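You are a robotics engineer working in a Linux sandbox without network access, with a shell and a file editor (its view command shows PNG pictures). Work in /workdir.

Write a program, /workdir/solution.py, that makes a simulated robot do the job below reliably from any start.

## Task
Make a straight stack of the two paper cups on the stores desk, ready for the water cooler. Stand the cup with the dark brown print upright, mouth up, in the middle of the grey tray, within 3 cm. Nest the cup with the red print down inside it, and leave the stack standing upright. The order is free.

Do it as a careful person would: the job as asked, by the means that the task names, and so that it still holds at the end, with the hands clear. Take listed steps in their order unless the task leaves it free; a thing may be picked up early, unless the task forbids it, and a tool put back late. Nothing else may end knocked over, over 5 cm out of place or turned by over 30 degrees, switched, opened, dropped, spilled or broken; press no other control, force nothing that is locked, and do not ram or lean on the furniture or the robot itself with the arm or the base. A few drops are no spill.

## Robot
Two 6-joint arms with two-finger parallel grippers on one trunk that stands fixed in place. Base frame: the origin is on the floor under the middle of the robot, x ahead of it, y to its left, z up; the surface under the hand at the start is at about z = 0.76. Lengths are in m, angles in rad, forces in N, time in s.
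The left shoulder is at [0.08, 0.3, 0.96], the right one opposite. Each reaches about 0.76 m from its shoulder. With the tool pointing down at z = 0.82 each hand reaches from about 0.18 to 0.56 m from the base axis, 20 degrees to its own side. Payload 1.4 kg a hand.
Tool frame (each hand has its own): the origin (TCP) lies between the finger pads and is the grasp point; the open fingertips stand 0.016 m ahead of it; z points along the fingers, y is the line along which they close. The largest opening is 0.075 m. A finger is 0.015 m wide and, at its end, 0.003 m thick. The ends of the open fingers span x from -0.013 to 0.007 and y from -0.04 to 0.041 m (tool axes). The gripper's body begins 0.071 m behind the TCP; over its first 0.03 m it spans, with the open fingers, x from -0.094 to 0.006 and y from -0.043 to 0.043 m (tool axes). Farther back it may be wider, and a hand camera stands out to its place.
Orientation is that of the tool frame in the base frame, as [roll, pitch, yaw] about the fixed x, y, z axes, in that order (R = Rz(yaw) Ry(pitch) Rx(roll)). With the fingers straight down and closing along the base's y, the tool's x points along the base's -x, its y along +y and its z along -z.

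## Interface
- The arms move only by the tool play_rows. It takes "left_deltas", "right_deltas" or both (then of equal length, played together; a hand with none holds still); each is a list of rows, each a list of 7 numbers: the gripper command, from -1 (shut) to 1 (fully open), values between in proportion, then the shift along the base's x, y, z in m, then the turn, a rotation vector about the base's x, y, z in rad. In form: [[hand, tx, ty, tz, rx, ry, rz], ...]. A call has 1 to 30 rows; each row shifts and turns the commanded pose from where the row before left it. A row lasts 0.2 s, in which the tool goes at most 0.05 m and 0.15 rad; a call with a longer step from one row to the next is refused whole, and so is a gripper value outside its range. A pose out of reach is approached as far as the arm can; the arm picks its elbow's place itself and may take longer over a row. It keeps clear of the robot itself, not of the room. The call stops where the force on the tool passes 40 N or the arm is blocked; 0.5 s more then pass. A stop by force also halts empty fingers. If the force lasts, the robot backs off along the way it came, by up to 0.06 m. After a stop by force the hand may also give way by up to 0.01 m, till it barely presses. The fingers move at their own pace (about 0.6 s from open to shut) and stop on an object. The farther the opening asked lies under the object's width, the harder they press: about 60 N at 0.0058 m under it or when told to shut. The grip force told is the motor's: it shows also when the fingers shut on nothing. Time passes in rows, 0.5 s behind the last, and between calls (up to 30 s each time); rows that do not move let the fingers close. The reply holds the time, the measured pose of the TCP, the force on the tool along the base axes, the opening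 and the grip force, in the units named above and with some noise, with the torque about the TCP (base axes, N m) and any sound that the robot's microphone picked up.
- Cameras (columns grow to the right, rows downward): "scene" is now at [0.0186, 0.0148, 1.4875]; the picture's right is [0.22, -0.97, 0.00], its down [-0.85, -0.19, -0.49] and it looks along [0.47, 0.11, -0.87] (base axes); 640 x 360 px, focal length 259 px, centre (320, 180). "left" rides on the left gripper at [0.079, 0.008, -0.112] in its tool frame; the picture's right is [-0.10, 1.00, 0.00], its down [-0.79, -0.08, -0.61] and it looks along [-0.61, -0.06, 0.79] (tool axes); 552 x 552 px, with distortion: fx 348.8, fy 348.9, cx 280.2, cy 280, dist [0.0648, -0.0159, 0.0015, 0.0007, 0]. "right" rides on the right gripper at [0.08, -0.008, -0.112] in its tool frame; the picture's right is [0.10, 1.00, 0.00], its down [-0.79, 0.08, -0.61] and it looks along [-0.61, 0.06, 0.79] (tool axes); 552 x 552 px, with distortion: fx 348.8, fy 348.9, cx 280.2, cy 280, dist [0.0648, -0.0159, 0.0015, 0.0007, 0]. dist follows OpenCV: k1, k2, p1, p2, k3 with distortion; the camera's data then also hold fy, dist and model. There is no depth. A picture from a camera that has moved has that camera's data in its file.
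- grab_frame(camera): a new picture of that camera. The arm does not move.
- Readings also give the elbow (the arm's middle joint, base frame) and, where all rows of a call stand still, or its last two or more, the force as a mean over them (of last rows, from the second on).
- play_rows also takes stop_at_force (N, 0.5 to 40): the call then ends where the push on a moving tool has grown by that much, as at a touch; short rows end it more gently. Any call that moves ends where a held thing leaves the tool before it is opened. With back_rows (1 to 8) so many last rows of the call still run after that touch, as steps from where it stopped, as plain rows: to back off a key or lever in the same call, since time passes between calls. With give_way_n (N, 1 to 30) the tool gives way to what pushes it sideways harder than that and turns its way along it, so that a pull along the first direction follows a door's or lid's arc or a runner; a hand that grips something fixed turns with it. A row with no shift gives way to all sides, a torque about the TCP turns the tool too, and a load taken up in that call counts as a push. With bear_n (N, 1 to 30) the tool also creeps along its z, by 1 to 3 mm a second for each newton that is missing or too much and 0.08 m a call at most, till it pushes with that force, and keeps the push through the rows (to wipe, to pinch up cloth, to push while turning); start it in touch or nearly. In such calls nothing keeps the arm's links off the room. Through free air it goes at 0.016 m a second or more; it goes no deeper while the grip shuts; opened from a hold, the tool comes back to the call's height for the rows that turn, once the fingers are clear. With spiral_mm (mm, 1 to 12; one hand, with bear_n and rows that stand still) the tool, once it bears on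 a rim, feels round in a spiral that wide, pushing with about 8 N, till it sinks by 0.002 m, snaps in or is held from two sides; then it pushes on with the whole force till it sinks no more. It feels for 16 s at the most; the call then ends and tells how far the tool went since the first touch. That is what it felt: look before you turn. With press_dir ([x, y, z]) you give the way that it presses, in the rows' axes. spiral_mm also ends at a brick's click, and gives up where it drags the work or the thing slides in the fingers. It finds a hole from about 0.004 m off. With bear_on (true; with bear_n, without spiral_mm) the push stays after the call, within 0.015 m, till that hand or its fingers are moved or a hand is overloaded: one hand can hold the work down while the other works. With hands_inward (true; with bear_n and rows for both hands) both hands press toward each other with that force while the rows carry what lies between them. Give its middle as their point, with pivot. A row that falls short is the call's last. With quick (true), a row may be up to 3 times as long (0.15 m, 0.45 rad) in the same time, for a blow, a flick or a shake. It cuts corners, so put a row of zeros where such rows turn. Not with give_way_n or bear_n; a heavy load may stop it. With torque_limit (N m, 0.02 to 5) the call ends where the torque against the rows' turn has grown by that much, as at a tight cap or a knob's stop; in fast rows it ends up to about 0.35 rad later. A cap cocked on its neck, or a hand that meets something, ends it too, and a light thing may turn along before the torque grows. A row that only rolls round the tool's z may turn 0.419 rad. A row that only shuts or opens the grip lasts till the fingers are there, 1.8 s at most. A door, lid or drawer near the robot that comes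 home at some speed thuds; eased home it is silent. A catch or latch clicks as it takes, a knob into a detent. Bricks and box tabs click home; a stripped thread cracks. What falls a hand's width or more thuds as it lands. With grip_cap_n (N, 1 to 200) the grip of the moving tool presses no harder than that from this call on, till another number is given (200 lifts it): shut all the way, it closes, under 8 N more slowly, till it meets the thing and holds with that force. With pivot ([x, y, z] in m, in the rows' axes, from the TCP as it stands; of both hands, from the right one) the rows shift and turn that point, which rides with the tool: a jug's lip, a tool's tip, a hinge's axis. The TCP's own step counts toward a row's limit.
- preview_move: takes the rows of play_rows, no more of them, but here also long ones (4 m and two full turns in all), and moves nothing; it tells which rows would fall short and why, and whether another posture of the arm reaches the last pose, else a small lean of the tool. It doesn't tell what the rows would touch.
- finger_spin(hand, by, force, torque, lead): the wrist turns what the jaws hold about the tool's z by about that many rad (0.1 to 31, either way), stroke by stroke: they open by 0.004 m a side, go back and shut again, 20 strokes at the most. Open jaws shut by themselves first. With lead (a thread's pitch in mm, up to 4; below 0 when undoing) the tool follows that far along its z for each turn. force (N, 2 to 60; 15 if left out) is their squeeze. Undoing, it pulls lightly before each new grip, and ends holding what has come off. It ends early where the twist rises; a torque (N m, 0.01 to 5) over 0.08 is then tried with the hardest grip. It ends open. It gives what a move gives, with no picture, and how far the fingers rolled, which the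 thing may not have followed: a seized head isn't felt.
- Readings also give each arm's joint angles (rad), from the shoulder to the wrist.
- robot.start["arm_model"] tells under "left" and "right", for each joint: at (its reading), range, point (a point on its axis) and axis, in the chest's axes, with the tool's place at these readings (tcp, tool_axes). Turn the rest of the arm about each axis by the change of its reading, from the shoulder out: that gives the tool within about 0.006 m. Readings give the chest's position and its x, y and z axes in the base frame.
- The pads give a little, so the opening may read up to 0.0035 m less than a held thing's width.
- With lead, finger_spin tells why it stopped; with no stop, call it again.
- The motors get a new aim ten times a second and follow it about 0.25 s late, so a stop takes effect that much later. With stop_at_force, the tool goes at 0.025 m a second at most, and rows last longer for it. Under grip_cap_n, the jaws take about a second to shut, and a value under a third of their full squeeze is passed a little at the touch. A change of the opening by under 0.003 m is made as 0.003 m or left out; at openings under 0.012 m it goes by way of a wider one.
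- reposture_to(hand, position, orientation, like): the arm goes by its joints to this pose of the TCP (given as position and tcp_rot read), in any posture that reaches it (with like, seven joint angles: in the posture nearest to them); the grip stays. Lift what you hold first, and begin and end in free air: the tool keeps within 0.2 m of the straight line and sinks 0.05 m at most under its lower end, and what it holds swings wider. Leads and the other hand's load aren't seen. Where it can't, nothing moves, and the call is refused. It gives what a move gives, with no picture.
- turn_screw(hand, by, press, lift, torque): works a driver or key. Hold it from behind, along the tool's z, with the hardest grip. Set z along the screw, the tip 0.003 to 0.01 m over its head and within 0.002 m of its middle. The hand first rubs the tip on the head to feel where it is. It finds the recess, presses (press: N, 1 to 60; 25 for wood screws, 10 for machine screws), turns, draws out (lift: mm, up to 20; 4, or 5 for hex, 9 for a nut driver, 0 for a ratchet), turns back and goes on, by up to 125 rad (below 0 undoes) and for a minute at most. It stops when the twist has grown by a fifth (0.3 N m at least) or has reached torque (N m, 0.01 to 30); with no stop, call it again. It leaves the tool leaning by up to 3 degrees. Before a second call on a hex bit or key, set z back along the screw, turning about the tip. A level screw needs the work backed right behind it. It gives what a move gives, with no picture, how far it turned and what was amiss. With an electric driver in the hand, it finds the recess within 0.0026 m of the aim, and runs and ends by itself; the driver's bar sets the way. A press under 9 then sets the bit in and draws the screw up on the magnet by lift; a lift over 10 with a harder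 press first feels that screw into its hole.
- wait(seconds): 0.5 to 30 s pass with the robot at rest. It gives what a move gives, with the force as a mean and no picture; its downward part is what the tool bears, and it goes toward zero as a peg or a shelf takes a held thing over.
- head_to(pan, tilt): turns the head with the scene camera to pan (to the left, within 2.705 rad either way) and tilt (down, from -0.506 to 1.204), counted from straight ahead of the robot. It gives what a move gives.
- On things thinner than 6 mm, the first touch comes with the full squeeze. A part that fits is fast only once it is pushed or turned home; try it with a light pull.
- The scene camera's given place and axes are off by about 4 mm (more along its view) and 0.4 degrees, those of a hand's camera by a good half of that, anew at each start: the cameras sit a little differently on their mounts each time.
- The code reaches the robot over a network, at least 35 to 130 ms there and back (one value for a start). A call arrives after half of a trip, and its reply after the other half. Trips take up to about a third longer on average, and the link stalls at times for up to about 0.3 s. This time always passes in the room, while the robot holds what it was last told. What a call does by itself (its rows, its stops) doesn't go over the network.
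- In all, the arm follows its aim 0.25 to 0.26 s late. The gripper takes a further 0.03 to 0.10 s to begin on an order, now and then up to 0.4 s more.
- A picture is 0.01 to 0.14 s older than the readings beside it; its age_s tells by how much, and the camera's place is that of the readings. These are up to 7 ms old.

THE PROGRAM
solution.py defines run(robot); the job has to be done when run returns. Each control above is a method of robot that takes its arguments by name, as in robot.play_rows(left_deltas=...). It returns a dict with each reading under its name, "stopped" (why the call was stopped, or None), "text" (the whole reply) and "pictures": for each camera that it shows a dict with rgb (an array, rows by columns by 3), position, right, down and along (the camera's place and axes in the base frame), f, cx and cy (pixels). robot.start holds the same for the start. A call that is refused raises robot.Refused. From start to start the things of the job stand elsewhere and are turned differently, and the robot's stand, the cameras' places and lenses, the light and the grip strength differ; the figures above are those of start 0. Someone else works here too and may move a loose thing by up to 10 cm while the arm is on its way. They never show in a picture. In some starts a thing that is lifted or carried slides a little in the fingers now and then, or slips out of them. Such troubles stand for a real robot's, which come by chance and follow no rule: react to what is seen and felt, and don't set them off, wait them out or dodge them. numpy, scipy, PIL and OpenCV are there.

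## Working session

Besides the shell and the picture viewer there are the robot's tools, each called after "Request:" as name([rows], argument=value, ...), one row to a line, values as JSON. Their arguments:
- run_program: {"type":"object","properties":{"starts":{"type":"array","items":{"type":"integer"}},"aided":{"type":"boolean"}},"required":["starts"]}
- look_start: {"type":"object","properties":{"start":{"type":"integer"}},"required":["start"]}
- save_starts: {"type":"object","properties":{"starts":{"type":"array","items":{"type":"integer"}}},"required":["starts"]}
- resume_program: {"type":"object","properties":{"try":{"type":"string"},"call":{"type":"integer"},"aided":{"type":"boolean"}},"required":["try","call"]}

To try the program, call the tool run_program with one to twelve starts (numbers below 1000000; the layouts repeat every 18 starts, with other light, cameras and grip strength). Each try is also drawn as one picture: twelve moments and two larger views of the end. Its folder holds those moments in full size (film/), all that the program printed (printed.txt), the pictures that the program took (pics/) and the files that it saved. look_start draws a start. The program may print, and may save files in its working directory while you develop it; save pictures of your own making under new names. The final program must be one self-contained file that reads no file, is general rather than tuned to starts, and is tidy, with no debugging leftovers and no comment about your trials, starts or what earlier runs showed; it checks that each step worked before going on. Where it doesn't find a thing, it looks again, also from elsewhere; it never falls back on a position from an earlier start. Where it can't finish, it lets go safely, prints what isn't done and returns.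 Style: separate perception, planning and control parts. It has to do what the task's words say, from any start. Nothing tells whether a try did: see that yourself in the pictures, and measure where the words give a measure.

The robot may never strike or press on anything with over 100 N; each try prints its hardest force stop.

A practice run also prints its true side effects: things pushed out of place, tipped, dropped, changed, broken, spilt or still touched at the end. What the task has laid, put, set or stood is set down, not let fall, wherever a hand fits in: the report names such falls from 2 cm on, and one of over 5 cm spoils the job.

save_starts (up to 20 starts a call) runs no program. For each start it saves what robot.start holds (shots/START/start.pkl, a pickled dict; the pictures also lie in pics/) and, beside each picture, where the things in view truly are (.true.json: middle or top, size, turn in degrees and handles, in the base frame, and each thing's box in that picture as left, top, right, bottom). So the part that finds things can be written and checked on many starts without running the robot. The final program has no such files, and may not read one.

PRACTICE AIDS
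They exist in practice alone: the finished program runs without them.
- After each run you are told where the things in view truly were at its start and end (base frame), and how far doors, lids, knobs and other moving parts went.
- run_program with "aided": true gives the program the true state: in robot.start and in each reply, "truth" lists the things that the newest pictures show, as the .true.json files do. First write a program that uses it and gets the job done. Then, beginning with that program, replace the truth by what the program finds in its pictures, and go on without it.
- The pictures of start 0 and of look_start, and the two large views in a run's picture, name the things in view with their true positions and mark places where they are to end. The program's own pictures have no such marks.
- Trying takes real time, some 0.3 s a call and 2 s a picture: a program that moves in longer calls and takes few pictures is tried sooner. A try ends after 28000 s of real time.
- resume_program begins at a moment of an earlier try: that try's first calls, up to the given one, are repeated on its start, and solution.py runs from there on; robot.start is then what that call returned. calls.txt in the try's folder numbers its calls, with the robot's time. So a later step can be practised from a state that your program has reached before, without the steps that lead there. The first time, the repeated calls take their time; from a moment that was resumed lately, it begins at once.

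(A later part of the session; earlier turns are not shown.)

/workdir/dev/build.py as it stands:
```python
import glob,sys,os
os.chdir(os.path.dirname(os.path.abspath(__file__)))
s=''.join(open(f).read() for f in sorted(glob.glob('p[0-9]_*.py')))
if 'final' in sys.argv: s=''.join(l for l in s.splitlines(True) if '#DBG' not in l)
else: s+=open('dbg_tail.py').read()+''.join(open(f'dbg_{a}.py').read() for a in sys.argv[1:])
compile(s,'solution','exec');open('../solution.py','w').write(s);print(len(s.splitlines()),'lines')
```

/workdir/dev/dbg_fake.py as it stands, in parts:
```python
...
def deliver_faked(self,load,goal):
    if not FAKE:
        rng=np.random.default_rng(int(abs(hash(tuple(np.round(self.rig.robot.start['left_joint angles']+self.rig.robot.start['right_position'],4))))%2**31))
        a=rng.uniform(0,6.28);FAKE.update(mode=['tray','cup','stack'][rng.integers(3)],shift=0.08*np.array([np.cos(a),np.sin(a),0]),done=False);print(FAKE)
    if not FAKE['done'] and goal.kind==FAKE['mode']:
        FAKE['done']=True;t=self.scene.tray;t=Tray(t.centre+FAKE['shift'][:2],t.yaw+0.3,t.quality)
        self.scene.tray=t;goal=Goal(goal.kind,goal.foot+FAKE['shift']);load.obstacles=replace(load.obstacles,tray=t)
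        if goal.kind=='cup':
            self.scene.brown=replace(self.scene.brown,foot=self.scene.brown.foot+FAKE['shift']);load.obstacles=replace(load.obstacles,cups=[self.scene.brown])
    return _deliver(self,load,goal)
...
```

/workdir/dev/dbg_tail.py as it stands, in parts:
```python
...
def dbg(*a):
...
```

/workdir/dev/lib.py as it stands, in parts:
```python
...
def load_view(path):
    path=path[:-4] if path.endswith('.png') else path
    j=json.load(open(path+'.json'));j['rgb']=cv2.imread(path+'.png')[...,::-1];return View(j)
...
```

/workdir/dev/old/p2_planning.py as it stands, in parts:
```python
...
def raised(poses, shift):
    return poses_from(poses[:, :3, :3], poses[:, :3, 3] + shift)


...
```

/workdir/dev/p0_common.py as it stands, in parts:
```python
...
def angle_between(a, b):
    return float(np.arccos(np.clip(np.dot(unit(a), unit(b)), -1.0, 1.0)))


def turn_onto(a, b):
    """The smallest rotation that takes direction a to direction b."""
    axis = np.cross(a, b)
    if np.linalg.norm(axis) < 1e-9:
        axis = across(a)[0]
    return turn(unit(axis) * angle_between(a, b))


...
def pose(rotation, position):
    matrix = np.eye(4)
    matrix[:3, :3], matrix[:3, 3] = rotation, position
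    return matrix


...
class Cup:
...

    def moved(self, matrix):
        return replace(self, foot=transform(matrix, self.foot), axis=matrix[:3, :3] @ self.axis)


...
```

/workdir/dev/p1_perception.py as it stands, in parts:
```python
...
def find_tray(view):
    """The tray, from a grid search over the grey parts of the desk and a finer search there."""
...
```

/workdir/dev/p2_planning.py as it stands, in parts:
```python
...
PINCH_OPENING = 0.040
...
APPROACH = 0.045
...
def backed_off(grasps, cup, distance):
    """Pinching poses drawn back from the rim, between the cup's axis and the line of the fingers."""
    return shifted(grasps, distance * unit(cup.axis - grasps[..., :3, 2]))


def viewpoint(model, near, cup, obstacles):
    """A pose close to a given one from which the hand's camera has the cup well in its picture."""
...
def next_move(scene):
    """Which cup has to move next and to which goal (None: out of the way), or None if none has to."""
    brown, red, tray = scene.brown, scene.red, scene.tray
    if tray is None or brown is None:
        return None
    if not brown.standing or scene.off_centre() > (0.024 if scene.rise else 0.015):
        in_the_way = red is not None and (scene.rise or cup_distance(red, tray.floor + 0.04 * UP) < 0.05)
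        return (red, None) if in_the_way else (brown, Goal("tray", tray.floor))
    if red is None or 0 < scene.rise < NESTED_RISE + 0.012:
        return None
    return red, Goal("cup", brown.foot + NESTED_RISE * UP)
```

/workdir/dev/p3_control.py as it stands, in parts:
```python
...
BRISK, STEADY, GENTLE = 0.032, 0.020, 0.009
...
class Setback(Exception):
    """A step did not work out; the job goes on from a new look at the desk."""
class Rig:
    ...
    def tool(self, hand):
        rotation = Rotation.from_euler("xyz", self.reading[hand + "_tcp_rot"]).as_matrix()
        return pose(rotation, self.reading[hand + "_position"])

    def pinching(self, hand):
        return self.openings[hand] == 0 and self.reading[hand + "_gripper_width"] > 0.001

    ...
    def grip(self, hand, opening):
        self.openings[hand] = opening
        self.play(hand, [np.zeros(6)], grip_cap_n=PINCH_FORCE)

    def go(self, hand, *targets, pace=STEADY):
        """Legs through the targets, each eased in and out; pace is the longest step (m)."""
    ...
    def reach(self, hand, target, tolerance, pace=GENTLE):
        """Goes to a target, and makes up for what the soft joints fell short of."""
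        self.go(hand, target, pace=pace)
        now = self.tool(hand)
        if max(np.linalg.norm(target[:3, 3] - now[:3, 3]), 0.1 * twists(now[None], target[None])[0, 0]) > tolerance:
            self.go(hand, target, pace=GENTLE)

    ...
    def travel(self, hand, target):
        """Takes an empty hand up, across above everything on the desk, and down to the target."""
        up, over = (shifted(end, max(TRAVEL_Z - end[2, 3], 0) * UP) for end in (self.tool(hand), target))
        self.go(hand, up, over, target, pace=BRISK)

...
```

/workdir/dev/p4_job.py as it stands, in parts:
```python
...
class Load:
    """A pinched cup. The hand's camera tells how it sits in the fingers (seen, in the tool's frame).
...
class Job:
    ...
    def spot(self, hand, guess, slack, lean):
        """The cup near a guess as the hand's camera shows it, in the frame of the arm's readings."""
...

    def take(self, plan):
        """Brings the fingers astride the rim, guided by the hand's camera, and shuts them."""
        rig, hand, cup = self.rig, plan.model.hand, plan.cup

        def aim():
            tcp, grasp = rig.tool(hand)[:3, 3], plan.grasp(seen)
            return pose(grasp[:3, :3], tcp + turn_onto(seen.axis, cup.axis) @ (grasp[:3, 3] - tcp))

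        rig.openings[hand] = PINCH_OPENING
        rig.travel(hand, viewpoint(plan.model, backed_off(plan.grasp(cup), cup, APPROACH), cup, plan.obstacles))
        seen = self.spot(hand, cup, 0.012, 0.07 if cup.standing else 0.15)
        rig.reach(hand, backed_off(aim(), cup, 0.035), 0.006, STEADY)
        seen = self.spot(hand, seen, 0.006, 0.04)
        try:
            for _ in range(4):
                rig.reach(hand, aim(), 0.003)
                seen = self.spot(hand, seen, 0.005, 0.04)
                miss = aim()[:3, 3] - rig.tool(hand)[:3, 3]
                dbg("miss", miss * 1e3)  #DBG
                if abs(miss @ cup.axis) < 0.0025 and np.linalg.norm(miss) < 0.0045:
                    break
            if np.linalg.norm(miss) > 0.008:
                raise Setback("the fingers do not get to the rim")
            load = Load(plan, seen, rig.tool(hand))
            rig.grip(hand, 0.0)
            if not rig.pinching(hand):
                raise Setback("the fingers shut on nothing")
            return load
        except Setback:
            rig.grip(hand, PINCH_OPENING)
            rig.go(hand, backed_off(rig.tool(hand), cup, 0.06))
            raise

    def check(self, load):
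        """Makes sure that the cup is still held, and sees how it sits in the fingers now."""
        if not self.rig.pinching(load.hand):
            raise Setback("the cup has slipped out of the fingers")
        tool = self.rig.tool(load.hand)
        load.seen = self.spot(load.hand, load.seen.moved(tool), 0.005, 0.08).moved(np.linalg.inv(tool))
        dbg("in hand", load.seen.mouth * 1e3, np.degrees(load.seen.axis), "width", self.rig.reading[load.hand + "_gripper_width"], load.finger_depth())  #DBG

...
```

Request:
run_program(starts=[128,129,130,131,132,133,135,136], aided=true)

```text
start 128: the program ran to its end; ended at 411 s after 167 calls; force stops 0; side effects: none; picture: runs/012_start128/film.png
truly, at the start (base frame, m): paper cup middle [0.508, 0.282, 0.816], turned 68.0 degrees; count parts tray top [0.656, -0.005, 0.764], turned -173.0 degrees; paper cup middle [0.516, -0.254, 0.816], turned -15.0 degrees; paper cup top [0.508, 0.282, 0.765], turned 68.0 degrees; count sheet middle [0.635, -0.4, 0.76], its own corners [[0.521, -0.341, 0.76], [0.541, -0.488, 0.76], [0.749, -0.459, 0.76], [0.729, -0.312, 0.761]], 100% lying open; stores desk pens drawer middle [0.549, -0.508, 0.647], slid to 0.0 (shut 0.0, open 0.288); parts tray middle [0.656, -0.005, 0.785], turned -173.0 degrees; ink pad middle [0.635, 0.35, 0.766], turned -90.0 degrees
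truly, at the end (base frame, m): paper cup middle [0.697, 0.002, 0.82], turned 74.0 degrees; count parts tray top [0.656, -0.005, 0.764], turned -173.0 degrees; paper cup middle [0.697, 0.002, 0.85], turned -39.0 degrees
truly, parts that move: stores desk pens drawer slides from 0 (shut) to 288 (open) mm: 0 at the start, 0 to 0 on the way, 0 at the end; stores desk cards drawer slides from 0 (shut) to 288 (open) mm: 0 at the start, 0 to 0 on the way, 0 at the end
{'mode': 'stack', 'shift': array([ 0.1, -0. ,  0. ]), 'done': False}
Looking again, since the cup is not where it was.
Looking again, since the cup is not where it was.
Looking again, since the cup is not where it was.
Looking again, since the cup is not where it was.
Looking again, since the cup is not where it was.
Looking again, since the cup is not where it was.
Looking again, since the cup is not where it was.
Looking again, since the cup is not where it was.
Looking again, since the cup is not where it was.
Looking again, since the cup is not where it was.
Looking again, since the cup is not where it was.
Not done: the brown cup does not stand in the middle of the tray with the red one in it.

start 129: the program ran to its end; ended at 183 s after 127 calls; force stops 0; side effects: none; picture: runs/012_start129/film.png
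truly, at the start (base frame, m): paper cup middle [0.699, 0.211, 0.816], turned 54.0 degrees; count parts tray top [0.517, 0.102, 0.764], turned 177.0 degrees; paper cup middle [0.565, -0.169, 0.816], turned -107.0 degrees; paper cup top [0.699, 0.211, 0.765], turned 54.0 degrees; count sheet middle [0.535, -0.35, 0.76], its own corners [[0.421, -0.291, 0.76], [0.441, -0.438, 0.76], [0.649, -0.409, 0.76], [0.629, -0.262, 0.761]], 100% lying open; ink pad middle [0.535, 0.4, 0.766], turned -90.0 degrees; stores desk cards drawer middle [0.449, 0.262, 0.647], slid to 0.0 (shut 0.0, open 0.288); parts tray middle [0.517, 0.102, 0.785], turned 177.0 degrees; stores desk pens drawer middle [0.449, -0.458, 0.647], slid to 0.0 (shut 0.0, open 0.288); received stamp middle [0.715, 0.33, 0.795], turned -90.0 degrees; issued stamp middle [0.715, 0.45, 0.795], turned -90.0 degrees; clipboard middle [0.565, -0.65, 0.769], turned -100.0 degrees
truly, at the end (base frame, m): paper cup middle [0.52, 0.105, 0.82], turned 41.0 degrees; paper cup middle [0.52, 0.105, 0.851], turned -127.0 degrees; paper cup top [0.52, 0.105, 0.769], turned 41.0 degrees
truly, parts that move: stores desk cards drawer slides from 0 (shut) to 288 (open) mm: 0 at the start, 0 to 0 on the way, 0 at the end; stores desk pens drawer slides from 0 (shut) to 288 (open) mm: 0 at the start, 0 to 0 on the way, 0 at the end
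{'mode': 'cup', 'shift': array([ 0. , -0.1,  0. ]), 'done': False}
Looking again, since the cup is not where it was.
Looking again, since the brown cup is not where it was.
Done: the stack stands 5 mm from the middle of the tray, the red rim 32 mm above the brown one.

start 130: the program ran to its end; ended at 147 s after 102 calls; force stops 0; side effects: none; picture: runs/012_start130/film.png
truly, at the start (base frame, m): paper cup middle [0.65, 0.155, 0.816], turned -118.0 degrees; count parts tray top [0.599, -0.065, 0.764], turned 144.0 degrees; paper cup middle [0.395, -0.153, 0.816], turned -164.0 degrees; ink pad middle [0.485, 0.35, 0.766], turned -90.0 degrees; count sheet middle [0.485, -0.4, 0.76], its own corners [[0.371, -0.341, 0.76], [0.391, -0.488, 0.76], [0.599, -0.459, 0.76], [0.579, -0.312, 0.761]], 100% lying open; stores desk cards drawer middle [0.399, 0.212, 0.647], slid to 0.0 (shut 0.0, open 0.288); received stamp middle [0.665, 0.28, 0.795], turned -90.0 degrees; issued stamp middle [0.665, 0.4, 0.795], turned -90.0 degrees; stores desk pens drawer middle [0.399, -0.508, 0.647], slid to 0.0 (shut 0.0, open 0.288); parts tray middle [0.599, -0.065, 0.785], turned 144.0 degrees; pen middle [0.773, -0.2, 0.765], turned -70.0 degrees; clipboard middle [0.515, -0.7, 0.769], turned -100.0 degrees
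truly, at the end (base frame, m): paper cup middle [0.608, -0.065, 0.82], turned -110.0 degrees; count parts tray top [0.599, -0.065, 0.764], turned 144.0 degrees; paper cup middle [0.608, -0.065, 0.848], turned -157.0 degrees; count sheet middle [0.485, -0.4, 0.76], its own corners [[0.371, -0.341, 0.76], [0.391, -0.488, 0.76], [0.599, -0.459, 0.76], [0.579, -0.312, 0.761]], 100% lying open; stores desk pens drawer middle [0.399, -0.508, 0.647], slid to 0.0 (shut 0.0, open 0.288); clipboard middle [0.515, -0.7, 0.769], turned -100.0 degrees
truly, parts that move: stores desk cards drawer slides from 0 (shut) to 288 (open) mm: 0 at the start, 0 to 0 on the way, 0 at the end; stores desk pens drawer slides from 0 (shut) to 288 (open) mm: 0 at the start, 0 to 0 on the way, 0 at the end
{'mode': 'cup', 'shift': array([-0. ,  0.1,  0. ]), 'done': False}
Looking again, since the brown cup is not where it was.
Done: the stack stands 11 mm from the middle of the tray, the red rim 28 mm above the brown one.

start 131: the program ran to its end; ended at 103 s after 74 calls; force stops 0; side effects: none; picture: runs/012_start131/film.png
truly, at the start (base frame, m): paper cup middle [0.341, 0.271, 0.816], turned -118.0 degrees; count parts tray top [0.5, 0.146, 0.764], turned 91.0 degrees; paper cup middle [0.356, -0.122, 0.816], turned 60.0 degrees; paper cup top [0.341, 0.271, 0.765], turned -118.0 degrees; count sheet middle [0.485, -0.35, 0.76], its own corners [[0.371, -0.291, 0.76], [0.391, -0.438, 0.76], [0.599, -0.409, 0.76], [0.579, -0.262, 0.761]], 100% lying open; ink pad middle [0.485, 0.4, 0.766], turned -90.0 degrees; parts tray middle [0.5, 0.146, 0.785], turned 91.0 degrees; stores desk cards drawer middle [0.399, 0.262, 0.647], slid to 0.0 (shut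 0.0, open 0.288); stores desk pens drawer middle [0.399, -0.458, 0.647], slid to 0.0 (shut 0.0, open 0.288); received stamp middle [0.665, 0.33, 0.795], turned -90.0 degrees; marker pen middle [0.765, -0.318, 0.769], turned -100.0 degrees; pen middle [0.705, -0.088, 0.765], turned -70.0 degrees; clipboard middle [0.515, -0.65, 0.769], turned -100.0 degrees
truly, at the end (base frame, m): paper cup middle [0.501, 0.151, 0.82], turned -118.0 degrees; paper cup middle [0.501, 0.151, 0.85], turned 73.0 degrees; paper cup top [0.501, 0.151, 0.769], turned -118.0 degrees; ink pad middle [0.485, 0.4, 0.766], turned -90.0 degrees; stores desk pens drawer middle [0.399, -0.458, 0.647], slid to 0.0 (shut 0.0, open 0.288); clipboard middle [0.515, -0.65, 0.769], turned -100.0 degrees; count sheet middle [0.485, -0.35, 0.76], its own corners [[0.371, -0.291, 0.76], [0.391, -0.438, 0.76], [0.599, -0.409, 0.76], [0.579, -0.262, 0.761]], 100% lying open
truly, parts that move: stores desk cards drawer slides from 0 (shut) to 288 (open) mm: 0 at the start, 0 to 0 on the way, 0 at the end; stores desk pens drawer slides from 0 (shut) to 288 (open) mm: 0 at the start, 0 to 0 on the way, 0 at the end
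{'mode': 'tray', 'shift': array([ 0.1, -0.1,  0. ]), 'done': False}
Done: the stack stands 5 mm from the middle of the tray, the red rim 28 mm above the brown one.

start 132: the program ran to its end; ended at 388 s after 228 calls; force stops 0; side effects: none; picture: runs/012_start132/film.png
truly, at the start (base frame, m): paper cup middle [0.339, 0.124, 0.816], turned -23.0 degrees; count parts tray top [0.554, 0.076, 0.764], turned -146.0 degrees; paper cup middle [0.367, -0.248, 0.816], turned -49.0 degrees; ink pad middle [0.535, 0.35, 0.766], turned -90.0 degrees; stores desk cards drawer middle [0.449, 0.212, 0.647], slid to 0.0 (shut 0.0, open 0.288); count sheet middle [0.535, -0.4, 0.76], its own corners [[0.421, -0.341, 0.76], [0.441, -0.488, 0.76], [0.649, -0.459, 0.76], [0.629, -0.312, 0.761]], 100% lying open; parts tray middle [0.554, 0.076, 0.785], turned -146.0 degrees; received stamp middle [0.715, 0.28, 0.795], turned -90.0 degrees; stores desk pens drawer middle [0.449, -0.508, 0.647], slid to 0.0 (shut 0.0, open 0.288); issued stamp middle [0.715, 0.4, 0.795], turned -90.0 degrees; pen middle [0.665, -0.2, 0.765], turned -70.0 degrees
truly, at the end (base frame, m): paper cup middle [0.382, 0.141, 0.816], turned 33.0 degrees; count parts tray top [0.557, 0.072, 0.764], turned -148.0 degrees; paper cup middle [0.382, 0.141, 0.844], turned 7.0 degrees; stores desk pens drawer middle [0.449, -0.508, 0.647], slid to 0.0 (shut 0.0, open 0.288); count sheet middle [0.535, -0.4, 0.76], its own corners [[0.421, -0.341, 0.76], [0.441, -0.488, 0.76], [0.649, -0.459, 0.76], [0.629, -0.312, 0.761]], 100% lying open
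truly, parts that move: stores desk cards drawer slides from 0 (shut) to 288 (open) mm: 0 at the start, 0 to 0 on the way, 0 at the end; stores desk pens drawer slides from 0 (shut) to 288 (open) mm: 0 at the start, 0 to 0 on the way, 0 at the end
{'mode': 'stack', 'shift': array([ 0.1, -0.1,  0. ]), 'done': False}
Looking again, since the cup is not where it was.
Looking again, since the cup is not where it was.
Looking again, since the cup is not where it was.
Looking again, since the cup is not where it was.
Looking again, since the cup is not where it was.
Looking again, since the cup is not where it was.
Looking again, since the cup is not where it was.
Looking again, since the cup is not where it was.
Not done: the brown cup does not stand in the middle of the tray with the red one in it.

start 133: the program ran to its end; ended at 146 s after 105 calls; force stops 0; side effects: none; picture: runs/012_start133/film.png
truly, at the start (base frame, m): paper cup middle [0.502, 0.163, 0.816], turned 47.0 degrees; count parts tray top [0.571, -0.024, 0.764], turned 20.0 degrees; paper cup middle [0.39, -0.203, 0.816], turned 7.0 degrees; pen middle [0.521, -0.334, 0.765], turned -115.0 degrees; marker pen middle [0.401, -0.54, 0.769], turned -145.0 degrees; count sheet middle [0.166, -0.378, 0.76], its own corners [[0.127, -0.256, 0.76], [0.038, -0.374, 0.76], [0.206, -0.501, 0.76], [0.295, -0.382, 0.761]], 100% lying open; stores desk cards drawer middle [0.538, 0.115, 0.647], slid to 0.0 (shut 0.0, open 0.288); parts tray middle [0.571, -0.024, 0.785], turned 20.0 degrees; ink pad middle [0.697, 0.152, 0.766], turned -135.0 degrees
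truly, at the end (base frame, m): paper cup middle [0.573, -0.023, 0.82], turned 57.0 degrees; paper cup middle [0.573, -0.023, 0.848], turned -24.0 degrees; paper cup top [0.573, -0.023, 0.769], turned 57.0 degrees; clipboard middle [-0.025, -0.612, 0.769], turned -145.0 degrees; count sheet middle [0.166, -0.378, 0.76], its own corners [[0.127, -0.256, 0.76], [0.038, -0.374, 0.76], [0.206, -0.501, 0.76], [0.295, -0.382, 0.761]], 100% lying open; marker pen middle [0.401, -0.54, 0.769], turned -145.0 degrees
truly, parts that move: stores desk cards drawer slides from 0 (shut) to 288 (open) mm: 0 at the start, 0 to 0 on the way, 0 at the end
{'mode': 'cup', 'shift': array([ 0.1, -0.1,  0. ]), 'done': False}
Looking again, since the brown cup is not where it was.
Done: the stack stands 3 mm from the middle of the tray, the red rim 30 mm above the brown one.

start 135: the program ran to its end; ended at 94 s after 64 calls; force stops 0; side effects: none; picture: runs/012_start135/film.png
truly, at the start (base frame, m): paper cup middle [0.448, 0.219, 0.816], turned -114.0 degrees; count parts tray top [0.394, 0.018, 0.764], turned 105.0 degrees; paper cup middle [0.329, -0.179, 0.816], turned -59.0 degrees; count sheet middle [0.485, -0.35, 0.76], its own corners [[0.371, -0.291, 0.76], [0.391, -0.438, 0.76], [0.599, -0.409, 0.76], [0.579, -0.262, 0.761]], 100% lying open; ink pad middle [0.485, 0.4, 0.766], turned -90.0 degrees; stores desk cards drawer middle [0.399, 0.262, 0.647], slid to 0.0 (shut 0.0, open 0.288); stores desk pens drawer middle [0.399, -0.458, 0.647], slid to 0.0 (shut 0.0, open 0.288); received stamp middle [0.665, 0.33, 0.795], turned -90.0 degrees; pen middle [0.624, -0.15, 0.765], turned -70.0 degrees; parts tray middle [0.394, 0.018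, 0.785], turned 105.0 degrees; marker pen middle [0.684, -0.38, 0.769], turned -100.0 degrees; clipboard middle [0.515, -0.65, 0.769], turned -100.0 degrees
truly, at the end (base frame, m): paper cup middle [0.395, 0.022, 0.82], turned -120.0 degrees; count parts tray top [0.394, 0.018, 0.764], turned 105.0 degrees; paper cup middle [0.395, 0.022, 0.851], turned -54.0 degrees; paper cup top [0.395, 0.022, 0.769], turned -120.0 degrees; ink pad middle [0.485, 0.4, 0.766], turned -90.0 degrees; clipboard middle [0.515, -0.65, 0.769], turned -100.0 degrees; stores desk pens drawer middle [0.399, -0.458, 0.647], slid to 0.0 (shut 0.0, open 0.288); count sheet middle [0.485, -0.35, 0.76], its own corners [[0.371, -0.291, 0.76], [0.391, -0.438, 0.76], [0.599, -0.409, 0.76], [0.579, -0.262, 0.761]], 100% lying open
truly, parts that move: stores desk cards drawer slides from 0 (shut) to 288 (open) mm: 0 at the start, 0 to 0 on the way, 0 at the end; stores desk pens drawer slides from 0 (shut) to 288 (open) mm: 0 at the start, 0 to 0 on the way, 0 at the end
{'mode': 'tray', 'shift': array([-0.1, -0. ,  0. ]), 'done': False}
Done: the stack stands 6 mm from the middle of the tray, the red rim 32 mm above the brown one.

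start 136: the program ran to its end; ended at 231 s after 149 calls; force stops 0; side effects: none; picture: runs/012_start136/film.png
truly, at the start (base frame, m): paper cup middle [0.486, 0.016, 0.816], turned -62.0 degrees; count parts tray top [0.46, -0.289, 0.764], turned 115.0 degrees; paper cup middle [0.268, -0.404, 0.816], turned 95.0 degrees; parts tray middle [0.46, -0.289, 0.785], turned 115.0 degrees; pen middle [0.396, -0.537, 0.765], turned -115.0 degrees; stores desk cards drawer middle [0.503, -0.062, 0.647], slid to 0.0 (shut 0.0, open 0.288); received stamp middle [0.739, -0.202, 0.795], turned -135.0 degrees; count sheet middle [0.131, -0.555, 0.76], its own corners [[0.091, -0.433, 0.76], [0.002, -0.551, 0.76], [0.17, -0.677, 0.76], [0.259, -0.559, 0.761]], 100% lying open; ink pad middle [0.661, -0.025, 0.766], turned -135.0 degrees
truly, at the end (base frame, m): paper cup middle [0.454, -0.285, 0.82], turned -88.0 degrees; paper cup middle [0.454, -0.285, 0.849], turned 98.0 degrees; count sheet middle [0.131, -0.555, 0.76], its own corners [[0.091, -0.433, 0.76], [0.002, -0.551, 0.76], [0.17, -0.677, 0.76], [0.259, -0.559, 0.761]], 100% lying open; marker pen middle [0.276, -0.742, 0.769], turned -145.0 degrees; pen middle [0.396, -0.537, 0.765], turned -115.0 degrees; right safety gear cupboard door middle [0.358, 0.906, 0.92], turned to 0.0 degrees (shut 0.0, open 105.0); clipboard middle [-0.06, -0.788, 0.769], turned -145.0 degrees
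truly, parts that move: stores desk cards drawer slides from 0 (shut) to 288 (open) mm: 0 at the start, 0 to 0 on the way, 0 at the end; right safety gear cupboard door turns from 0 (shut) to 105 (open) degrees: 0 at the start, 0 to 0 on the way, 0 at the end; stores desk pens drawer slides from 0 (shut) to 288 (open) mm: 0 at the start, 0 to 0 on the way, 0 at the end
{'mode': 'stack', 'shift': array([-0.1, -0. ,  0. ]), 'done': False}
Done: the stack stands 6 mm from the middle of the tray, the red rim 30 mm above the brown one.
```

```bash
cd /workdir; for s in 128 132; do echo == $s; sed -n '/ rise 0.0[23]/,$p' runs/012_start$s/dbg.txt | grep -v "in hand\|scene tray\| rise \| feel" | cut -c1-215 | head -$([ $s = 128 ] && echo 12 || echo 44); done; ls runs/012_start128/pics | sed -n 20,40p | tr '\n' ' '
```

```text
== 128
 69 105.2 survey [tray [654.8  -6.7] q0.72] [brown [697.4   0.4 820. ] ax[0. 0.] t0 q0.90 ERR[ 0.4 -1.6  0. ] t0] [red [697.4   0.4 850. ] ax[0. 0.] t0 q0.00 ERR[ 0.4 -1.6  0. ] t0] 0.03
 69 105.2 plan red to desk [510.  30. 760.] left 70 1 4.389
 72 119.7 hand [brown [692.   10.6 849.5] ax[-1.3 -2.6] t3 q0.55 ERR[-5.   8.6 -0.5] t0] moved [-5.4 10.2 -0.5] [17. 18.]
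 72 119.7 hand [brown [691.9  10.7 849.7] ax[-1.4 -2.5] t3 q0.55 ERR[-5.1  8.7 -0.3] t0] moved [-5.5 10.3 -0.3] [17. 18.]
 74 121.8 hand [brown [697.6  14.4 847.5] ax[-0.5 -2.3] t2 q0.32 ERR[ 0.6 12.4 -2.5] t0] moved [ 5.7  3.7 -2.2] [16. 14.]
 74 121.8 hand [brown [698.1  14.2 847. ] ax[ 0.1 -2.5] t3 q0.32 ERR[ 1.1 12.2 -3. ] t0] moved [ 6.2  3.5 -2.7] [16. 14.]
 74 121.8 SETBACK the cup is not where it was
 78 132.1 survey [tray [654.8  -6.7] q0.72] [brown [697.4   0.3 820. ] ax[0. 0.] t0 q0.91 ERR[ 0.4 -1.7  0. ] t0] [red [697.4   0.3 850. ] ax[0. 0.] t0 q0.00 ERR[ 0.4 -1.7  0. ] t0] 0.03
 78 132.1 plan red to desk [ 650. -150.  760.] right 70 -1 4.413
 81 146.6 hand [brown [694.1   1.1 853.2] ax[0.1 2.1] t2 q0.58 ERR[-2.9 -0.9  3.2] t0] moved [-3.3  0.8  3.2] [31. 31.]
 81 146.6 hand [brown [694.1   1.1 853.2] ax[0.1 2.1] t2 q0.58 ERR[-2.9 -0.9  3.2] t0] moved [-3.3  0.8  3.2] [31. 30.]
 83 148.7 hand [brown [698.1  -2.9 853. ] ax[-1.   2.1] t2 q0.28 ERR[ 1.1 -4.9  3. ] t0] moved [ 4.  -4.  -0.2] [18. 19.]
== 132
 97 135.0 survey [tray [546.7  79.4] q0.66] [brown [577.6  97.2 820. ] ax[0. 0.] t0 q0.87 ERR[-7.4  4.2  0. ] t0] [red [577.6  97.2 848. ] ax[0. 0.] t0 q0.00 ERR[-7.4  4.2 -1. ] t0] 0.028
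 97 135.0 plan red to desk [470. 250. 760.] left 50 1 0.8372
 99 150.6 hand [brown [584.5  89.7 853. ] ax[ 1.  -0.3] t1 q0.48 ERR[-0.5 -3.3  4. ] t0] moved [ 6.9 -7.6  5. ] [36. 14.]
 99 150.6 hand [brown [584.5  89.6 853. ] ax[ 1.  -0.3] t1 q0.48 ERR[-0.5 -3.4  4. ] t0] moved [ 6.9 -7.6  5. ] [36. 15.]
 99 150.6 SETBACK the cup is not where it was
102 158.3 survey [tray [546.8  79.4] q0.66] [brown [577.6  97.3 820. ] ax[0. 0.] t0 q0.87 ERR[-7.4  4.3  0. ] t0] [red [577.6  97.3 848. ] ax[0. 0.] t0 q0.00 ERR[-7.4  4.3 -1. ] t0] 0.028
102 158.3 plan red to desk [540. 230. 760.] left 45 1 0.7705
104 173.8 hand [brown [582.7  89.6 853.5] ax[ 2.1 -0.5] t2 q0.60 ERR[-2.3 -3.4  4.5] t0] moved [ 5.1 -7.8  5.5] [36. 32.]
104 173.8 hand [brown [582.7  89.6 853.4] ax[ 2.1 -0.5] t2 q0.60 ERR[-2.3 -3.4  4.4] t0] moved [ 5.1 -7.8  5.4] [36. 18.]
106 175.2 hand [brown [583.3  92.3 854.3] ax[ 0.8 -2.8] t3 q0.40 ERR[-1.7 -0.7  5.3] t0] moved [0.6 2.7 0.8] [25. 29.]
106 175.2 hand [brown [585.   90.7 854.5] ax[-0.7 -1.4] t2 q0.39 ERR[-0.  -2.3  5.5] t0] moved [2.3 1.1 1.1] [25. 28.]
106 175.2 SETBACK the cup is not where it was
110 184.0 survey [tray [546.7  79.3] q0.66] [brown [577.6  97.3 820. ] ax[0. 0.] t0 q0.87 ERR[-7.4  4.3  0. ] t0] [red [577.6  97.3 848. ] ax[0. 0.] t0 q0.00 ERR[-7.4  4.3 -1. ] t0] 0.028
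110 184.0 plan red to desk [470. 180. 760.] left 60 1 1.178
112 199.2 hand [brown [587.6  92.  826.4] ax[-2.5  0.3] t2 q0.84 ERR[ 2.6 -1.   6.4] t0] moved [ 10.   -5.3 -21.6] [28. 32.]
114 201.2 hand [brown [586.7  91.7 824.3] ax[-1.9 -2.2] t3 q0.91 ERR[ 1.7 -1.3  4.3] t0] moved [-0.8 -0.3 -2.2] [22. 19.]
117 204.2 hand [brown [585.6  93.8 824.8] ax[-2.6  0.6] t3 q0.94 ERR[ 1.6 -1.2  3.8] t2] moved [-1.1  2.   0.5] [35. 35.]
117 204.2 miss [-1.2  7.6 -2.1]
120 206.5 hand [brown [586.   99.3 825.5] ax[-2.7  3. ] t4 q0.94 ERR[2.  2.3 3.5] t4] moved [0.4 5.5 0.7] [33. 32.]
120 206.5 miss [-2.4  7.3 -2.3]
122 207.5 hand [brown [584.2 103.1 826.7] ax[-3.1  7. ] t8 q0.91 ERR[0.2 1.1 2.7] t9] moved [-1.8  3.8  1.2] [29. 29.]
122 207.5 miss [-1.3  5.   0.6]
124 208.9 hand [brown [583.1 105.8 828.1] ax[-4.  10.1] t11 q0.88 ERR[0.1 0.8 3.1] t13] moved [-1.2  2.7  1.4] [26. 26.]
124 208.9 miss [-0.6  5.8  1.6]
128 218.2 hand [brown [578.7 108.9 934.8] ax[-3.   9.7] t10 q0.49 ERR[-21.3  21.9  -5.2] t33] moved [0.5 0.5 0.4] [5. 8.]
128 218.2 hand [brown [598.4  86.8 946.4] ax[-18.3  26.2] t34 q0.74 ERR[-1.6 -0.2  6.4] t33] moved [ 20.2 -21.5  11.9] [29.  8.]
130 220.9 hand [brown [478.9 184.7 947.4] ax[-5.8 10.6] t12 q0.88 ERR[0.9 1.7 3.4] t12] moved [ 0.4 -1.  -0.7] [38. 38.]
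131 220.9 scene held [brown [455.9 180.1 965. ] ax[-5.   8.7] t10 q0.83 ERR[-20.1  -7.9  -5. ] t12] moved [-16.9   4.1  -0. ]
131 220.9 off [ -9.2  -8.4 149.9] tilt 10.08
134 224.7 hand [brown [492.5 185.5 869.4] ax[-1.5  3.7] t4 q0.88 ERR[0.5 0.5 4.4] t4] moved [ 0.9 -0.6  1.7] [45. 45.]
135 224.7 scene held [brown [471.1 181.7 887.2] ax[-1.2  2.7] t3 q0.79 ERR[-20.9  -5.3  -3.8] t4] moved [1.7 0.6 0. ]
135 224.7 off [ 2.3 -1.  71.3] tilt 2.99
138 227.9 hand [brown [496.2 176.5 821. ] ax[-2.3  4.7] t5 q0.86 ERR[ 1.2 -1.5  2. ] t5] moved [ 3.1 -7.1 -0.4] [34. 35.]
139 227.9 scene held [brown [476.7 175.6 838.8] ax[-1.9  3.8] t4 q0.80 ERR[-18.3  -5.4  -5.2] t6] moved [1.9 2.9 0. ]
139 227.9 off [ 8.6 -8.1 23. ] tilt 4.268
142 230.6 hand [brown [491.4 177.4 824.9] ax[-1.7  3.3] t4 q0.87 ERR[ 0.4 -1.6  1.9] t3] moved [ 1.9 -3.1  0.5] [35. 35.]
143 230.6 scene held [brown [472.5 176.5 842.7] ax[-1.3  2.4] t3 q0.79 ERR[-18.5  -4.5  -5.3] t4] moved [0.5 0.  0. ]
143 230.6 off [ 3.8 -5.8 26.7] tilt 2.713
146 233.2 released (not yet) [brown [475.8 176.7 834.6] ax[-1.6  1. ] t2 q0.87 ERR[-18.2  -3.3  -7.4] t3] 0 [([0.494, 0.178, 0.818], 3), ([0.494, 0.18, 0.842], 3)]
148 234.7 released [([0.493, 0.176, 0.816], 0), ([0.493, 0.176, 0.843], 0)]
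153 244.9 survey [tray [549.3  75.5] q0.63] [brown [486.9 178.3 816. ] ax[0. 0.] t0 q0.78 ERR[-6.1  2.3 -0. ] t0] [red [486.9 178.3 842. ] ax[0. 0.] t0 q0.00 ERR[-6.1  2.3 -2. ] t0] 0.026
153 244.9 plan red to desk [440. 260. 760.] left 40 1 0.7566
155 259.9 hand [brown [490.3 183.1 852.4] ax[-0.7 -3.3] t3 q0.62 ERR[-2.7  7.1  8.4] t0] moved [ 3.4  4.8 10.4] [32. 34.]
155 259.9 hand [brown [492.  181.8 849.4] ax[ 0.8 -3.5] t4 q0.63 ERR[-1.   5.8  5.4] t0] moved [5.  3.4 7.4] [30. 35.]
021_scene.png 024_left.json 024_left.png 025_scene.json 025_scene.png 028_left.json 028_left.png 029_scene.json 029_scene.png 032_left.json 032_left.png 034_left.json 034_left.png 042_scene.json 042_scene.png 045_right.json 045_right.png 047_right.json 047_right.png 050_right.json 050_right.png 
```

```bash
cd /workdir/dev; python3 - <<'E'
s=open('p0_common.py').read()
s=s.replace('''    def moved(self, matrix):
''','''    def raised(self, distance):
        return replace(self, foot=self.foot + distance * self.axis)

    def moved(self, matrix):
''')
open('p0_common.py','w').write(s)
s=open('p4_job.py').read()
old=s[s.index('    def take(self, plan):'):s.index('    def check(self, load):')]
new='''    def take(self, plan):
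        """Brings the fingers astride the rim, guided by the hand's camera, and shuts them. A cup
        that sits in the other one is found by way of that one, which hides it."""
        rig, hand, cup = self.rig, plan.model.hand, plan.cup
        rise = self.scene.rise

        def find(guess, slack, lean):
            return self.spot(hand, guess.raised(-rise), slack, lean).raised(rise)

        def aim():
            tcp, grasp = rig.tool(hand)[:3, 3], plan.grasp(seen)
            return pose(grasp[:3, :3], tcp + turn_onto(seen.axis, cup.axis) @ (grasp[:3, 3] - tcp))

        rig.openings[hand] = PINCH_OPENING
        rig.travel(hand, viewpoint(plan.model, backed_off(plan.grasp(cup), cup, APPROACH), cup, plan.obstacles))
        seen = find(cup, 0.012, 0.07 if cup.standing else 0.15)
        rig.reach(hand, backed_off(aim(), cup, 0.035), 0.006, STEADY)
        seen = find(seen, 0.006, 0.04)
        try:
            for _ in range(4):
                rig.reach(hand, aim(), 0.003)
                seen = find(seen, 0.005, 0.04)
                miss = aim()[:3, 3] - rig.tool(hand)[:3, 3]
                dbg("miss", miss * 1e3)  #DBG
                if angle_between(seen.axis, cup.axis) > 0.17:
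                    raise Setback("the fingers push the cup")
                if abs(miss @ cup.axis) < 0.0025 and np.linalg.norm(miss) < 0.0045:
                    break
            if np.linalg.norm(miss) > 0.008:
                raise Setback("the fingers do not get to the rim")
            load = Load(plan, seen, rig.tool(hand))
            rig.grip(hand, 0.0)
            if not rig.pinching(hand):
                raise Setback("the fingers shut on nothing")
            return load
        except Setback:
            rig.grip(hand, PINCH_OPENING)
            rig.go(hand, backed_off(rig.tool(hand), cup, 0.06))
            raise

'''
s=s.replace(old,new)
open('p4_job.py','w').write(s)
s=open('p2_planning.py').read()
s=s.replace("(0.024 if scene.rise else 0.015)","(0.026 if scene.rise else 0.015)")
open('p2_planning.py','w').write(s)
E
python3 - <<'E'
import re,glob
v=[]
for f in glob.glob('/workdir/runs/00[789]*/dbg.txt')+glob.glob('/workdir/runs/012*/dbg.txt')+glob.glob('/workdir/runs/006*/printed.txt'):
    L=open(f).read().split('\n')
    for a,b in zip(L,L[1:]):
        m=re.search(r'\] t(\d+) q\S+ ERR\[.*?\] t(\d+)',a)
        if ' miss ' in b and m and int(m[2])<30: v.append((int(m[1]),int(m[2]),f[14:27]))
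v.sort();print(len(v),v[-14:])
E
python3 build.py fake
```

```text
159 [(5, 0, '009_start121/'), (5, 0, '009_start125/'), (5, 0, '012_start130/'), (5, 0, '012_start136/'), (6, 0, '006_start22/p'), (6, 0, '006_start62/p'), (6, 0, '007_start103/'), (6, 0, '007_start107/'), (6, 0, '008_start112/'), (6, 0, '009_start112/'), (6, 0, '009_start121/'), (6, 0, '012_start130/'), (8, 9, '012_start132/'), (11, 13, '012_start132/')]
1377 lines
```

```bash
cd /workdir/dev; python3 - <<'E'
s=open('p4_job.py').read()
s=s.replace('''        seen = find(seen, 0.006, 0.04)
        try:''','''        seen = untouched = find(seen, 0.006, 0.04)
        try:''')
s=s.replace("if angle_between(seen.axis, cup.axis) > 0.17:","if angle_between(seen.axis, untouched.axis) > 0.12:")
open('p4_job.py','w').write(s)
E
sed -i "s/mode=\['tray','cup','stack'\]\[rng.integers(3)\]/mode='stack'/" dbg_fake.py; python3 build.py fake
```

```text
1377 lines
```

Request:
run_program(starts=[128,132,137,141], aided=true)

```text
start 128: the program ran to its end; ended at 288 s after 187 calls; force stops 0; side effects: none; picture: runs/013_start128/film.png
truly, at the start (base frame, m): paper cup middle [0.508, 0.282, 0.816], turned 68.0 degrees; count parts tray top [0.656, -0.005, 0.764], turned -173.0 degrees; paper cup middle [0.516, -0.254, 0.816], turned -15.0 degrees; paper cup top [0.508, 0.282, 0.765], turned 68.0 degrees; count sheet middle [0.635, -0.4, 0.76], its own corners [[0.521, -0.341, 0.76], [0.541, -0.488, 0.76], [0.749, -0.459, 0.76], [0.729, -0.312, 0.761]], 100% lying open; stores desk pens drawer middle [0.549, -0.508, 0.647], slid to 0.0 (shut 0.0, open 0.288); parts tray middle [0.656, -0.005, 0.785], turned -173.0 degrees; ink pad middle [0.635, 0.35, 0.766], turned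 -90.0 degrees
truly, at the end (base frame, m): paper cup middle [0.665, -0.005, 0.82], turned 52.0 degrees; count parts tray top [0.659, -0.005, 0.764], turned -173.0 degrees; paper cup middle [0.665, -0.006, 0.848], turned -24.0 degrees
truly, parts that move: stores desk pens drawer slides from 0 (shut) to 288 (open) mm: 0 at the start, 0 to 0 on the way, 0 at the end; stores desk cards drawer slides from 0 (shut) to 288 (open) mm: 0 at the start, 0 to 0 on the way, 0 at the end
Looking again, since the cup is not where it was.
{'mode': 'stack', 'shift': array([ 0.1, -0. ,  0. ]), 'done': False}
Done: the stack stands 25 mm from the middle of the tray, the red rim 28 mm above the brown one.

start 132: the program ran to its end; ended at 272 s after 183 calls; force stops 0; side effects: none; picture: runs/013_start132/film.png
truly, at the start (base frame, m): paper cup middle [0.339, 0.124, 0.816], turned -23.0 degrees; count parts tray top [0.554, 0.076, 0.764], turned -146.0 degrees; paper cup middle [0.367, -0.248, 0.816], turned -49.0 degrees; ink pad middle [0.535, 0.35, 0.766], turned -90.0 degrees; stores desk cards drawer middle [0.449, 0.212, 0.647], slid to 0.0 (shut 0.0, open 0.288); count sheet middle [0.535, -0.4, 0.76], its own corners [[0.421, -0.341, 0.76], [0.441, -0.488, 0.76], [0.649, -0.459, 0.76], [0.629, -0.312, 0.761]], 100% lying open; parts tray middle [0.554, 0.076, 0.785], turned -146.0 degrees; received stamp middle [0.715, 0.28, 0.795], turned -90.0 degrees; stores desk pens drawer middle [0.449, -0.508, 0.647], slid to 0.0 (shut 0.0, open 0.288); issued stamp middle [0.715, 0.4, 0.795], turned -90.0 degrees; pen middle [0.665, -0.2, 0.765], turned -70.0 degrees
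truly, at the end (base frame, m): paper cup middle [0.563, 0.068, 0.82], turned 1.0 degrees; count parts tray top [0.554, 0.076, 0.764], turned -146.0 degrees; paper cup middle [0.563, 0.068, 0.848], turned -24.0 degrees; stores desk pens drawer middle [0.449, -0.508, 0.647], slid to 0.0 (shut 0.0, open 0.288); count sheet middle [0.535, -0.4, 0.76], its own corners [[0.421, -0.341, 0.76], [0.441, -0.488, 0.76], [0.649, -0.459, 0.76], [0.629, -0.312, 0.761]], 100% lying open
truly, parts that move: stores desk cards drawer slides from 0 (shut) to 288 (open) mm: 0 at the start, 0 to 0 on the way, 0 at the end; stores desk pens drawer slides from 0 (shut) to 288 (open) mm: 0 at the start, 0 to 0 on the way, 0 at the end
Looking again, since the cup is not where it was.
{'mode': 'stack', 'shift': array([ 0.1, -0.1,  0. ]), 'done': False}
Done: the stack stands 13 mm from the middle of the tray, the red rim 26 mm above the brown one.

start 137: the program ran to its end; ended at 287 s after 179 calls; force stops 0; side effects: none; picture: runs/013_start137/film.png
truly, at the start (base frame, m): paper cup middle [0.285, 0.185, 0.816], turned -70.0 degrees; count parts tray top [0.537, 0.126, 0.764], turned 177.0 degrees; paper cup middle [0.518, -0.177, 0.816], turned -154.0 degrees; count sheet middle [0.485, -0.35, 0.76], its own corners [[0.371, -0.291, 0.76], [0.391, -0.438, 0.76], [0.599, -0.409, 0.76], [0.579, -0.262, 0.761]], 100% lying open; ink pad middle [0.485, 0.4, 0.766], turned -90.0 degrees; stores desk cards drawer middle [0.399, 0.262, 0.647], slid to 0.0 (shut 0.0, open 0.288); parts tray middle [0.537, 0.126, 0.785], turned 177.0 degrees; received stamp middle [0.665, 0.33, 0.795], turned -90.0 degrees; stores desk pens drawer middle [0.399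, -0.458, 0.647], slid to 0.0 (shut 0.0, open 0.288); pen middle [0.641, -0.15, 0.765], turned -70.0 degrees; marker pen middle [0.701, -0.38, 0.769], turned -100.0 degrees; clipboard middle [0.515, -0.65, 0.769], turned -100.0 degrees
truly, at the end (base frame, m): paper cup middle [0.54, 0.124, 0.82], turned -47.0 degrees; count parts tray top [0.538, 0.126, 0.764], turned 177.0 degrees; paper cup middle [0.54, 0.124, 0.849], turned -131.0 degrees; paper cup top [0.54, 0.124, 0.769], turned -47.0 degrees; ink pad middle [0.485, 0.4, 0.766], turned -90.0 degrees; stores desk pens drawer middle [0.399, -0.458, 0.647], slid to 0.0 (shut 0.0, open 0.288); clipboard middle [0.515, -0.65, 0.769], turned -100.0 degrees; count sheet middle [0.485, -0.35, 0.76], its own corners [[0.371, -0.291, 0.76], [0.391, -0.438, 0.76], [0.599, -0.409, 0.76], [0.579, -0.262, 0.761]], 100% lying open
truly, parts that move: stores desk cards drawer slides from 0 (shut) to 288 (open) mm: 0 at the start, 0 to 0 on the way, 0 at the end; stores desk pens drawer slides from 0 (shut) to 288 (open) mm: 0 at the start, 0 to 0 on the way, 0 at the end
Looking again, since the cup is not where it was.
{'mode': 'stack', 'shift': array([-0.1, -0. ,  0. ]), 'done': False}
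   !! 48 stopped in row 6 (left hand): the held thing left the tool; the commanded pose is now the measured one []
Looking again, since a move was stopped: stopped in row 6 (left hand): the held thing left the tool; the commanded pose is now the measured one.
Done: the stack stands 3 mm from the middle of the tray, the red rim 28 mm above the brown one.

start 141: the program ran to its end; ended at 293 s after 167 calls; force stops 0; side effects: none; picture: runs/013_start141/film.png
truly, at the start (base frame, m): paper cup middle [0.352, 0.185, 0.816], turned -166.0 degrees; count parts tray top [0.343, 0.014, 0.764], turned -7.0 degrees; paper cup middle [0.294, -0.201, 0.816], turned -66.0 degrees; count sheet middle [0.435, -0.35, 0.76], its own corners [[0.321, -0.291, 0.76], [0.341, -0.438, 0.76], [0.549, -0.409, 0.76], [0.529, -0.262, 0.761]], 100% lying open; ink pad middle [0.435, 0.4, 0.766], turned -90.0 degrees; received stamp middle [0.615, 0.33, 0.795], turned -90.0 degrees; pen middle [0.582, -0.15, 0.765], turned -70.0 degrees; marker pen middle [0.642, -0.38, 0.769], turned -100.0 degrees; parts tray middle [0.343, 0.014, 0.785], turned -7.0 degrees; clipboard middle [0.465, -0.65, 0.769], turned -100.0 degrees
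truly, at the end (base frame, m): paper cup middle [0.344, 0.007, 0.82], turned -132.0 degrees; count parts tray top [0.343, 0.014, 0.764], turned -7.0 degrees; paper cup middle [0.344, 0.007, 0.848], turned -54.0 degrees; paper cup top [0.344, 0.007, 0.769], turned -132.0 degrees; ink pad middle [0.435, 0.4, 0.766], turned -90.0 degrees; clipboard middle [0.465, -0.65, 0.769], turned -100.0 degrees; count sheet middle [0.435, -0.35, 0.76], its own corners [[0.321, -0.291, 0.76], [0.341, -0.438, 0.76], [0.549, -0.409, 0.76], [0.529, -0.262, 0.761]], 100% lying open
{'mode': 'stack', 'shift': array([0. , 0.1, 0. ]), 'done': False}
Looking again, since the cup is not where it was.
Looking again, since the cup is not where it was.
Done: the stack stands 7 mm from the middle of the tray, the red rim 28 mm above the brown one.
```

```bash
cd /workdir/dev; grep "survey\|scene tray" ../runs/013_start128/dbg.txt | cut -c1-120; cat > t_tray2.py <<'E'
from lib import *
from multiprocessing import Pool
def one(a):
    d,f,tt,n=a;v=load_view(f);t=find_tray(v)
    return d,f,t,tt,n
if __name__=='__main__':
    jobs=[]
    for d in sorted(sum((glob.glob(p) for p in sys.argv[1:]),[])):
        log=pickle.load(open(d+'/log.pkl','rb'));fs=[f for f in sorted(glob.glob(d+'/pics/*.png')) if not os.path.basename(f).startswith('000')]
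        i=0;prev=None;tt=None
        for n,name,k,r in log:
            if name=='grab_frame':
                x=[t for t in r.get('truth') or [] if t['name'] in('parts tray',)]
                y=[t for t in r.get('truth') or [] if t['name'] in('count parts tray',)]
                if x: tt=(*x[0]['centre'][:2],x[0]['yaw'])
                if prev=='head_to': jobs.append((d,fs[i],tt,n))
                i+=1
            prev=name
    R=Pool().map(one,jobs);pickle.dump([(d,f,np.array([*t.centre,t.yaw,t.quality]),tt,n) for d,f,t,tt,n in R],open('/tmp/tray.pkl','wb'))
    first={};E=[]
    for d,f,t,tt,n in R:
        e=(t.centre-tt[:2])*1e3;first.setdefault(d,e);e=e-first[d];E.append((np.linalg.norm(e),d[8:],os.path.basename(f),e.round(1),round((np.degrees(t.yaw)-tt[2]+90)%180-90,1),round(t.quality,2)))
    E.sort(key=lambda e:-e[0]);print(len(E),'median',np.median([e[0] for e in E if e[0]>0]))
    for e in E[:12]: print(*e)
E
time OMP_NUM_THREADS=1 python3 t_tray2.py '../runs/00[6-9]*' '../runs/01[2-3]*'
```

```text
  4   9.4 survey [tray [654.7  -6.2] q0.83] [brown [508.1 282.2 816. ] ax[0. 0.] t0 q0.83 ERR[0.1 0.2 0. ] t0] [red [ 51
  9  27.3 survey [tray [654.7  -6.4] q0.83] [brown [592.3 234.  816. ] ax[0. 0.] t0 q0.84 ERR[ 1.3 -0.   0. ] t0] [red [
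 25  56.3 scene tray [tray [655.2  -6.4] q0.72]
 29  59.3 scene tray [tray [654.5  -6.7] q0.72]
 33  62.3 scene tray [tray [655.4  -6.2] q0.71]
 45  80.1 survey [tray [654.8  -6.5] q0.70] [brown [696.8  -3.5 820. ] ax[0. 0.] t0 q0.91 ERR[ 0.8 -1.5  0. ] t0] [red [
 79 128.5 survey [tray [654.6  -6.6] q0.72] [brown [699.7  -1.3 820. ] ax[0. 0.] t0 q0.91 ERR[ 0.7 -2.3  0. ] t0] [red [
119 185.8 survey [tray [654.7  -6.2] q0.71] [brown [706.9  -1.4 820. ] ax[0. 0.] t0 q0.88 ERR[ 0.9 -1.4  0. ] t0] [red [
135 214.5 scene tray [tray [657.8  -6.7] q0.71]
139 218.7 scene tray [tray [658.4  -6.2] q0.60]
150 235.8 survey [tray [657.3  -7. ] q0.70] [brown [659.8  -6.6 820. ] ax[0. 0.] t0 q0.90 ERR[ 0.8 -1.6  0. ] t0] [red [
187 288.3 survey [tray [639.9  -8.6] q0.44] [brown [665.2  -6.7 820. ] ax[0. 0.] t0 q0.91 ERR[ 0.2 -1.7  0. ] t0] [red [Traceback (most recent call last):
  File "/workdir/dev/t_tray2.py", line 22, in <module>
    e=(t.centre-tt[:2])*1e3;first.setdefault(d,e);e=e-first[d];E.append((np.linalg.norm(e),d[8:],os.path.basename(f),e.round(1),round((np.degrees(t.yaw)-tt[2]+90)%180-90,1),round(t.quality,2)))
                ~~^^^^
TypeError: 'NoneType' object is not subscriptable

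real	2m27.142s
user	4m6.737s
sys	0m40.076s
```

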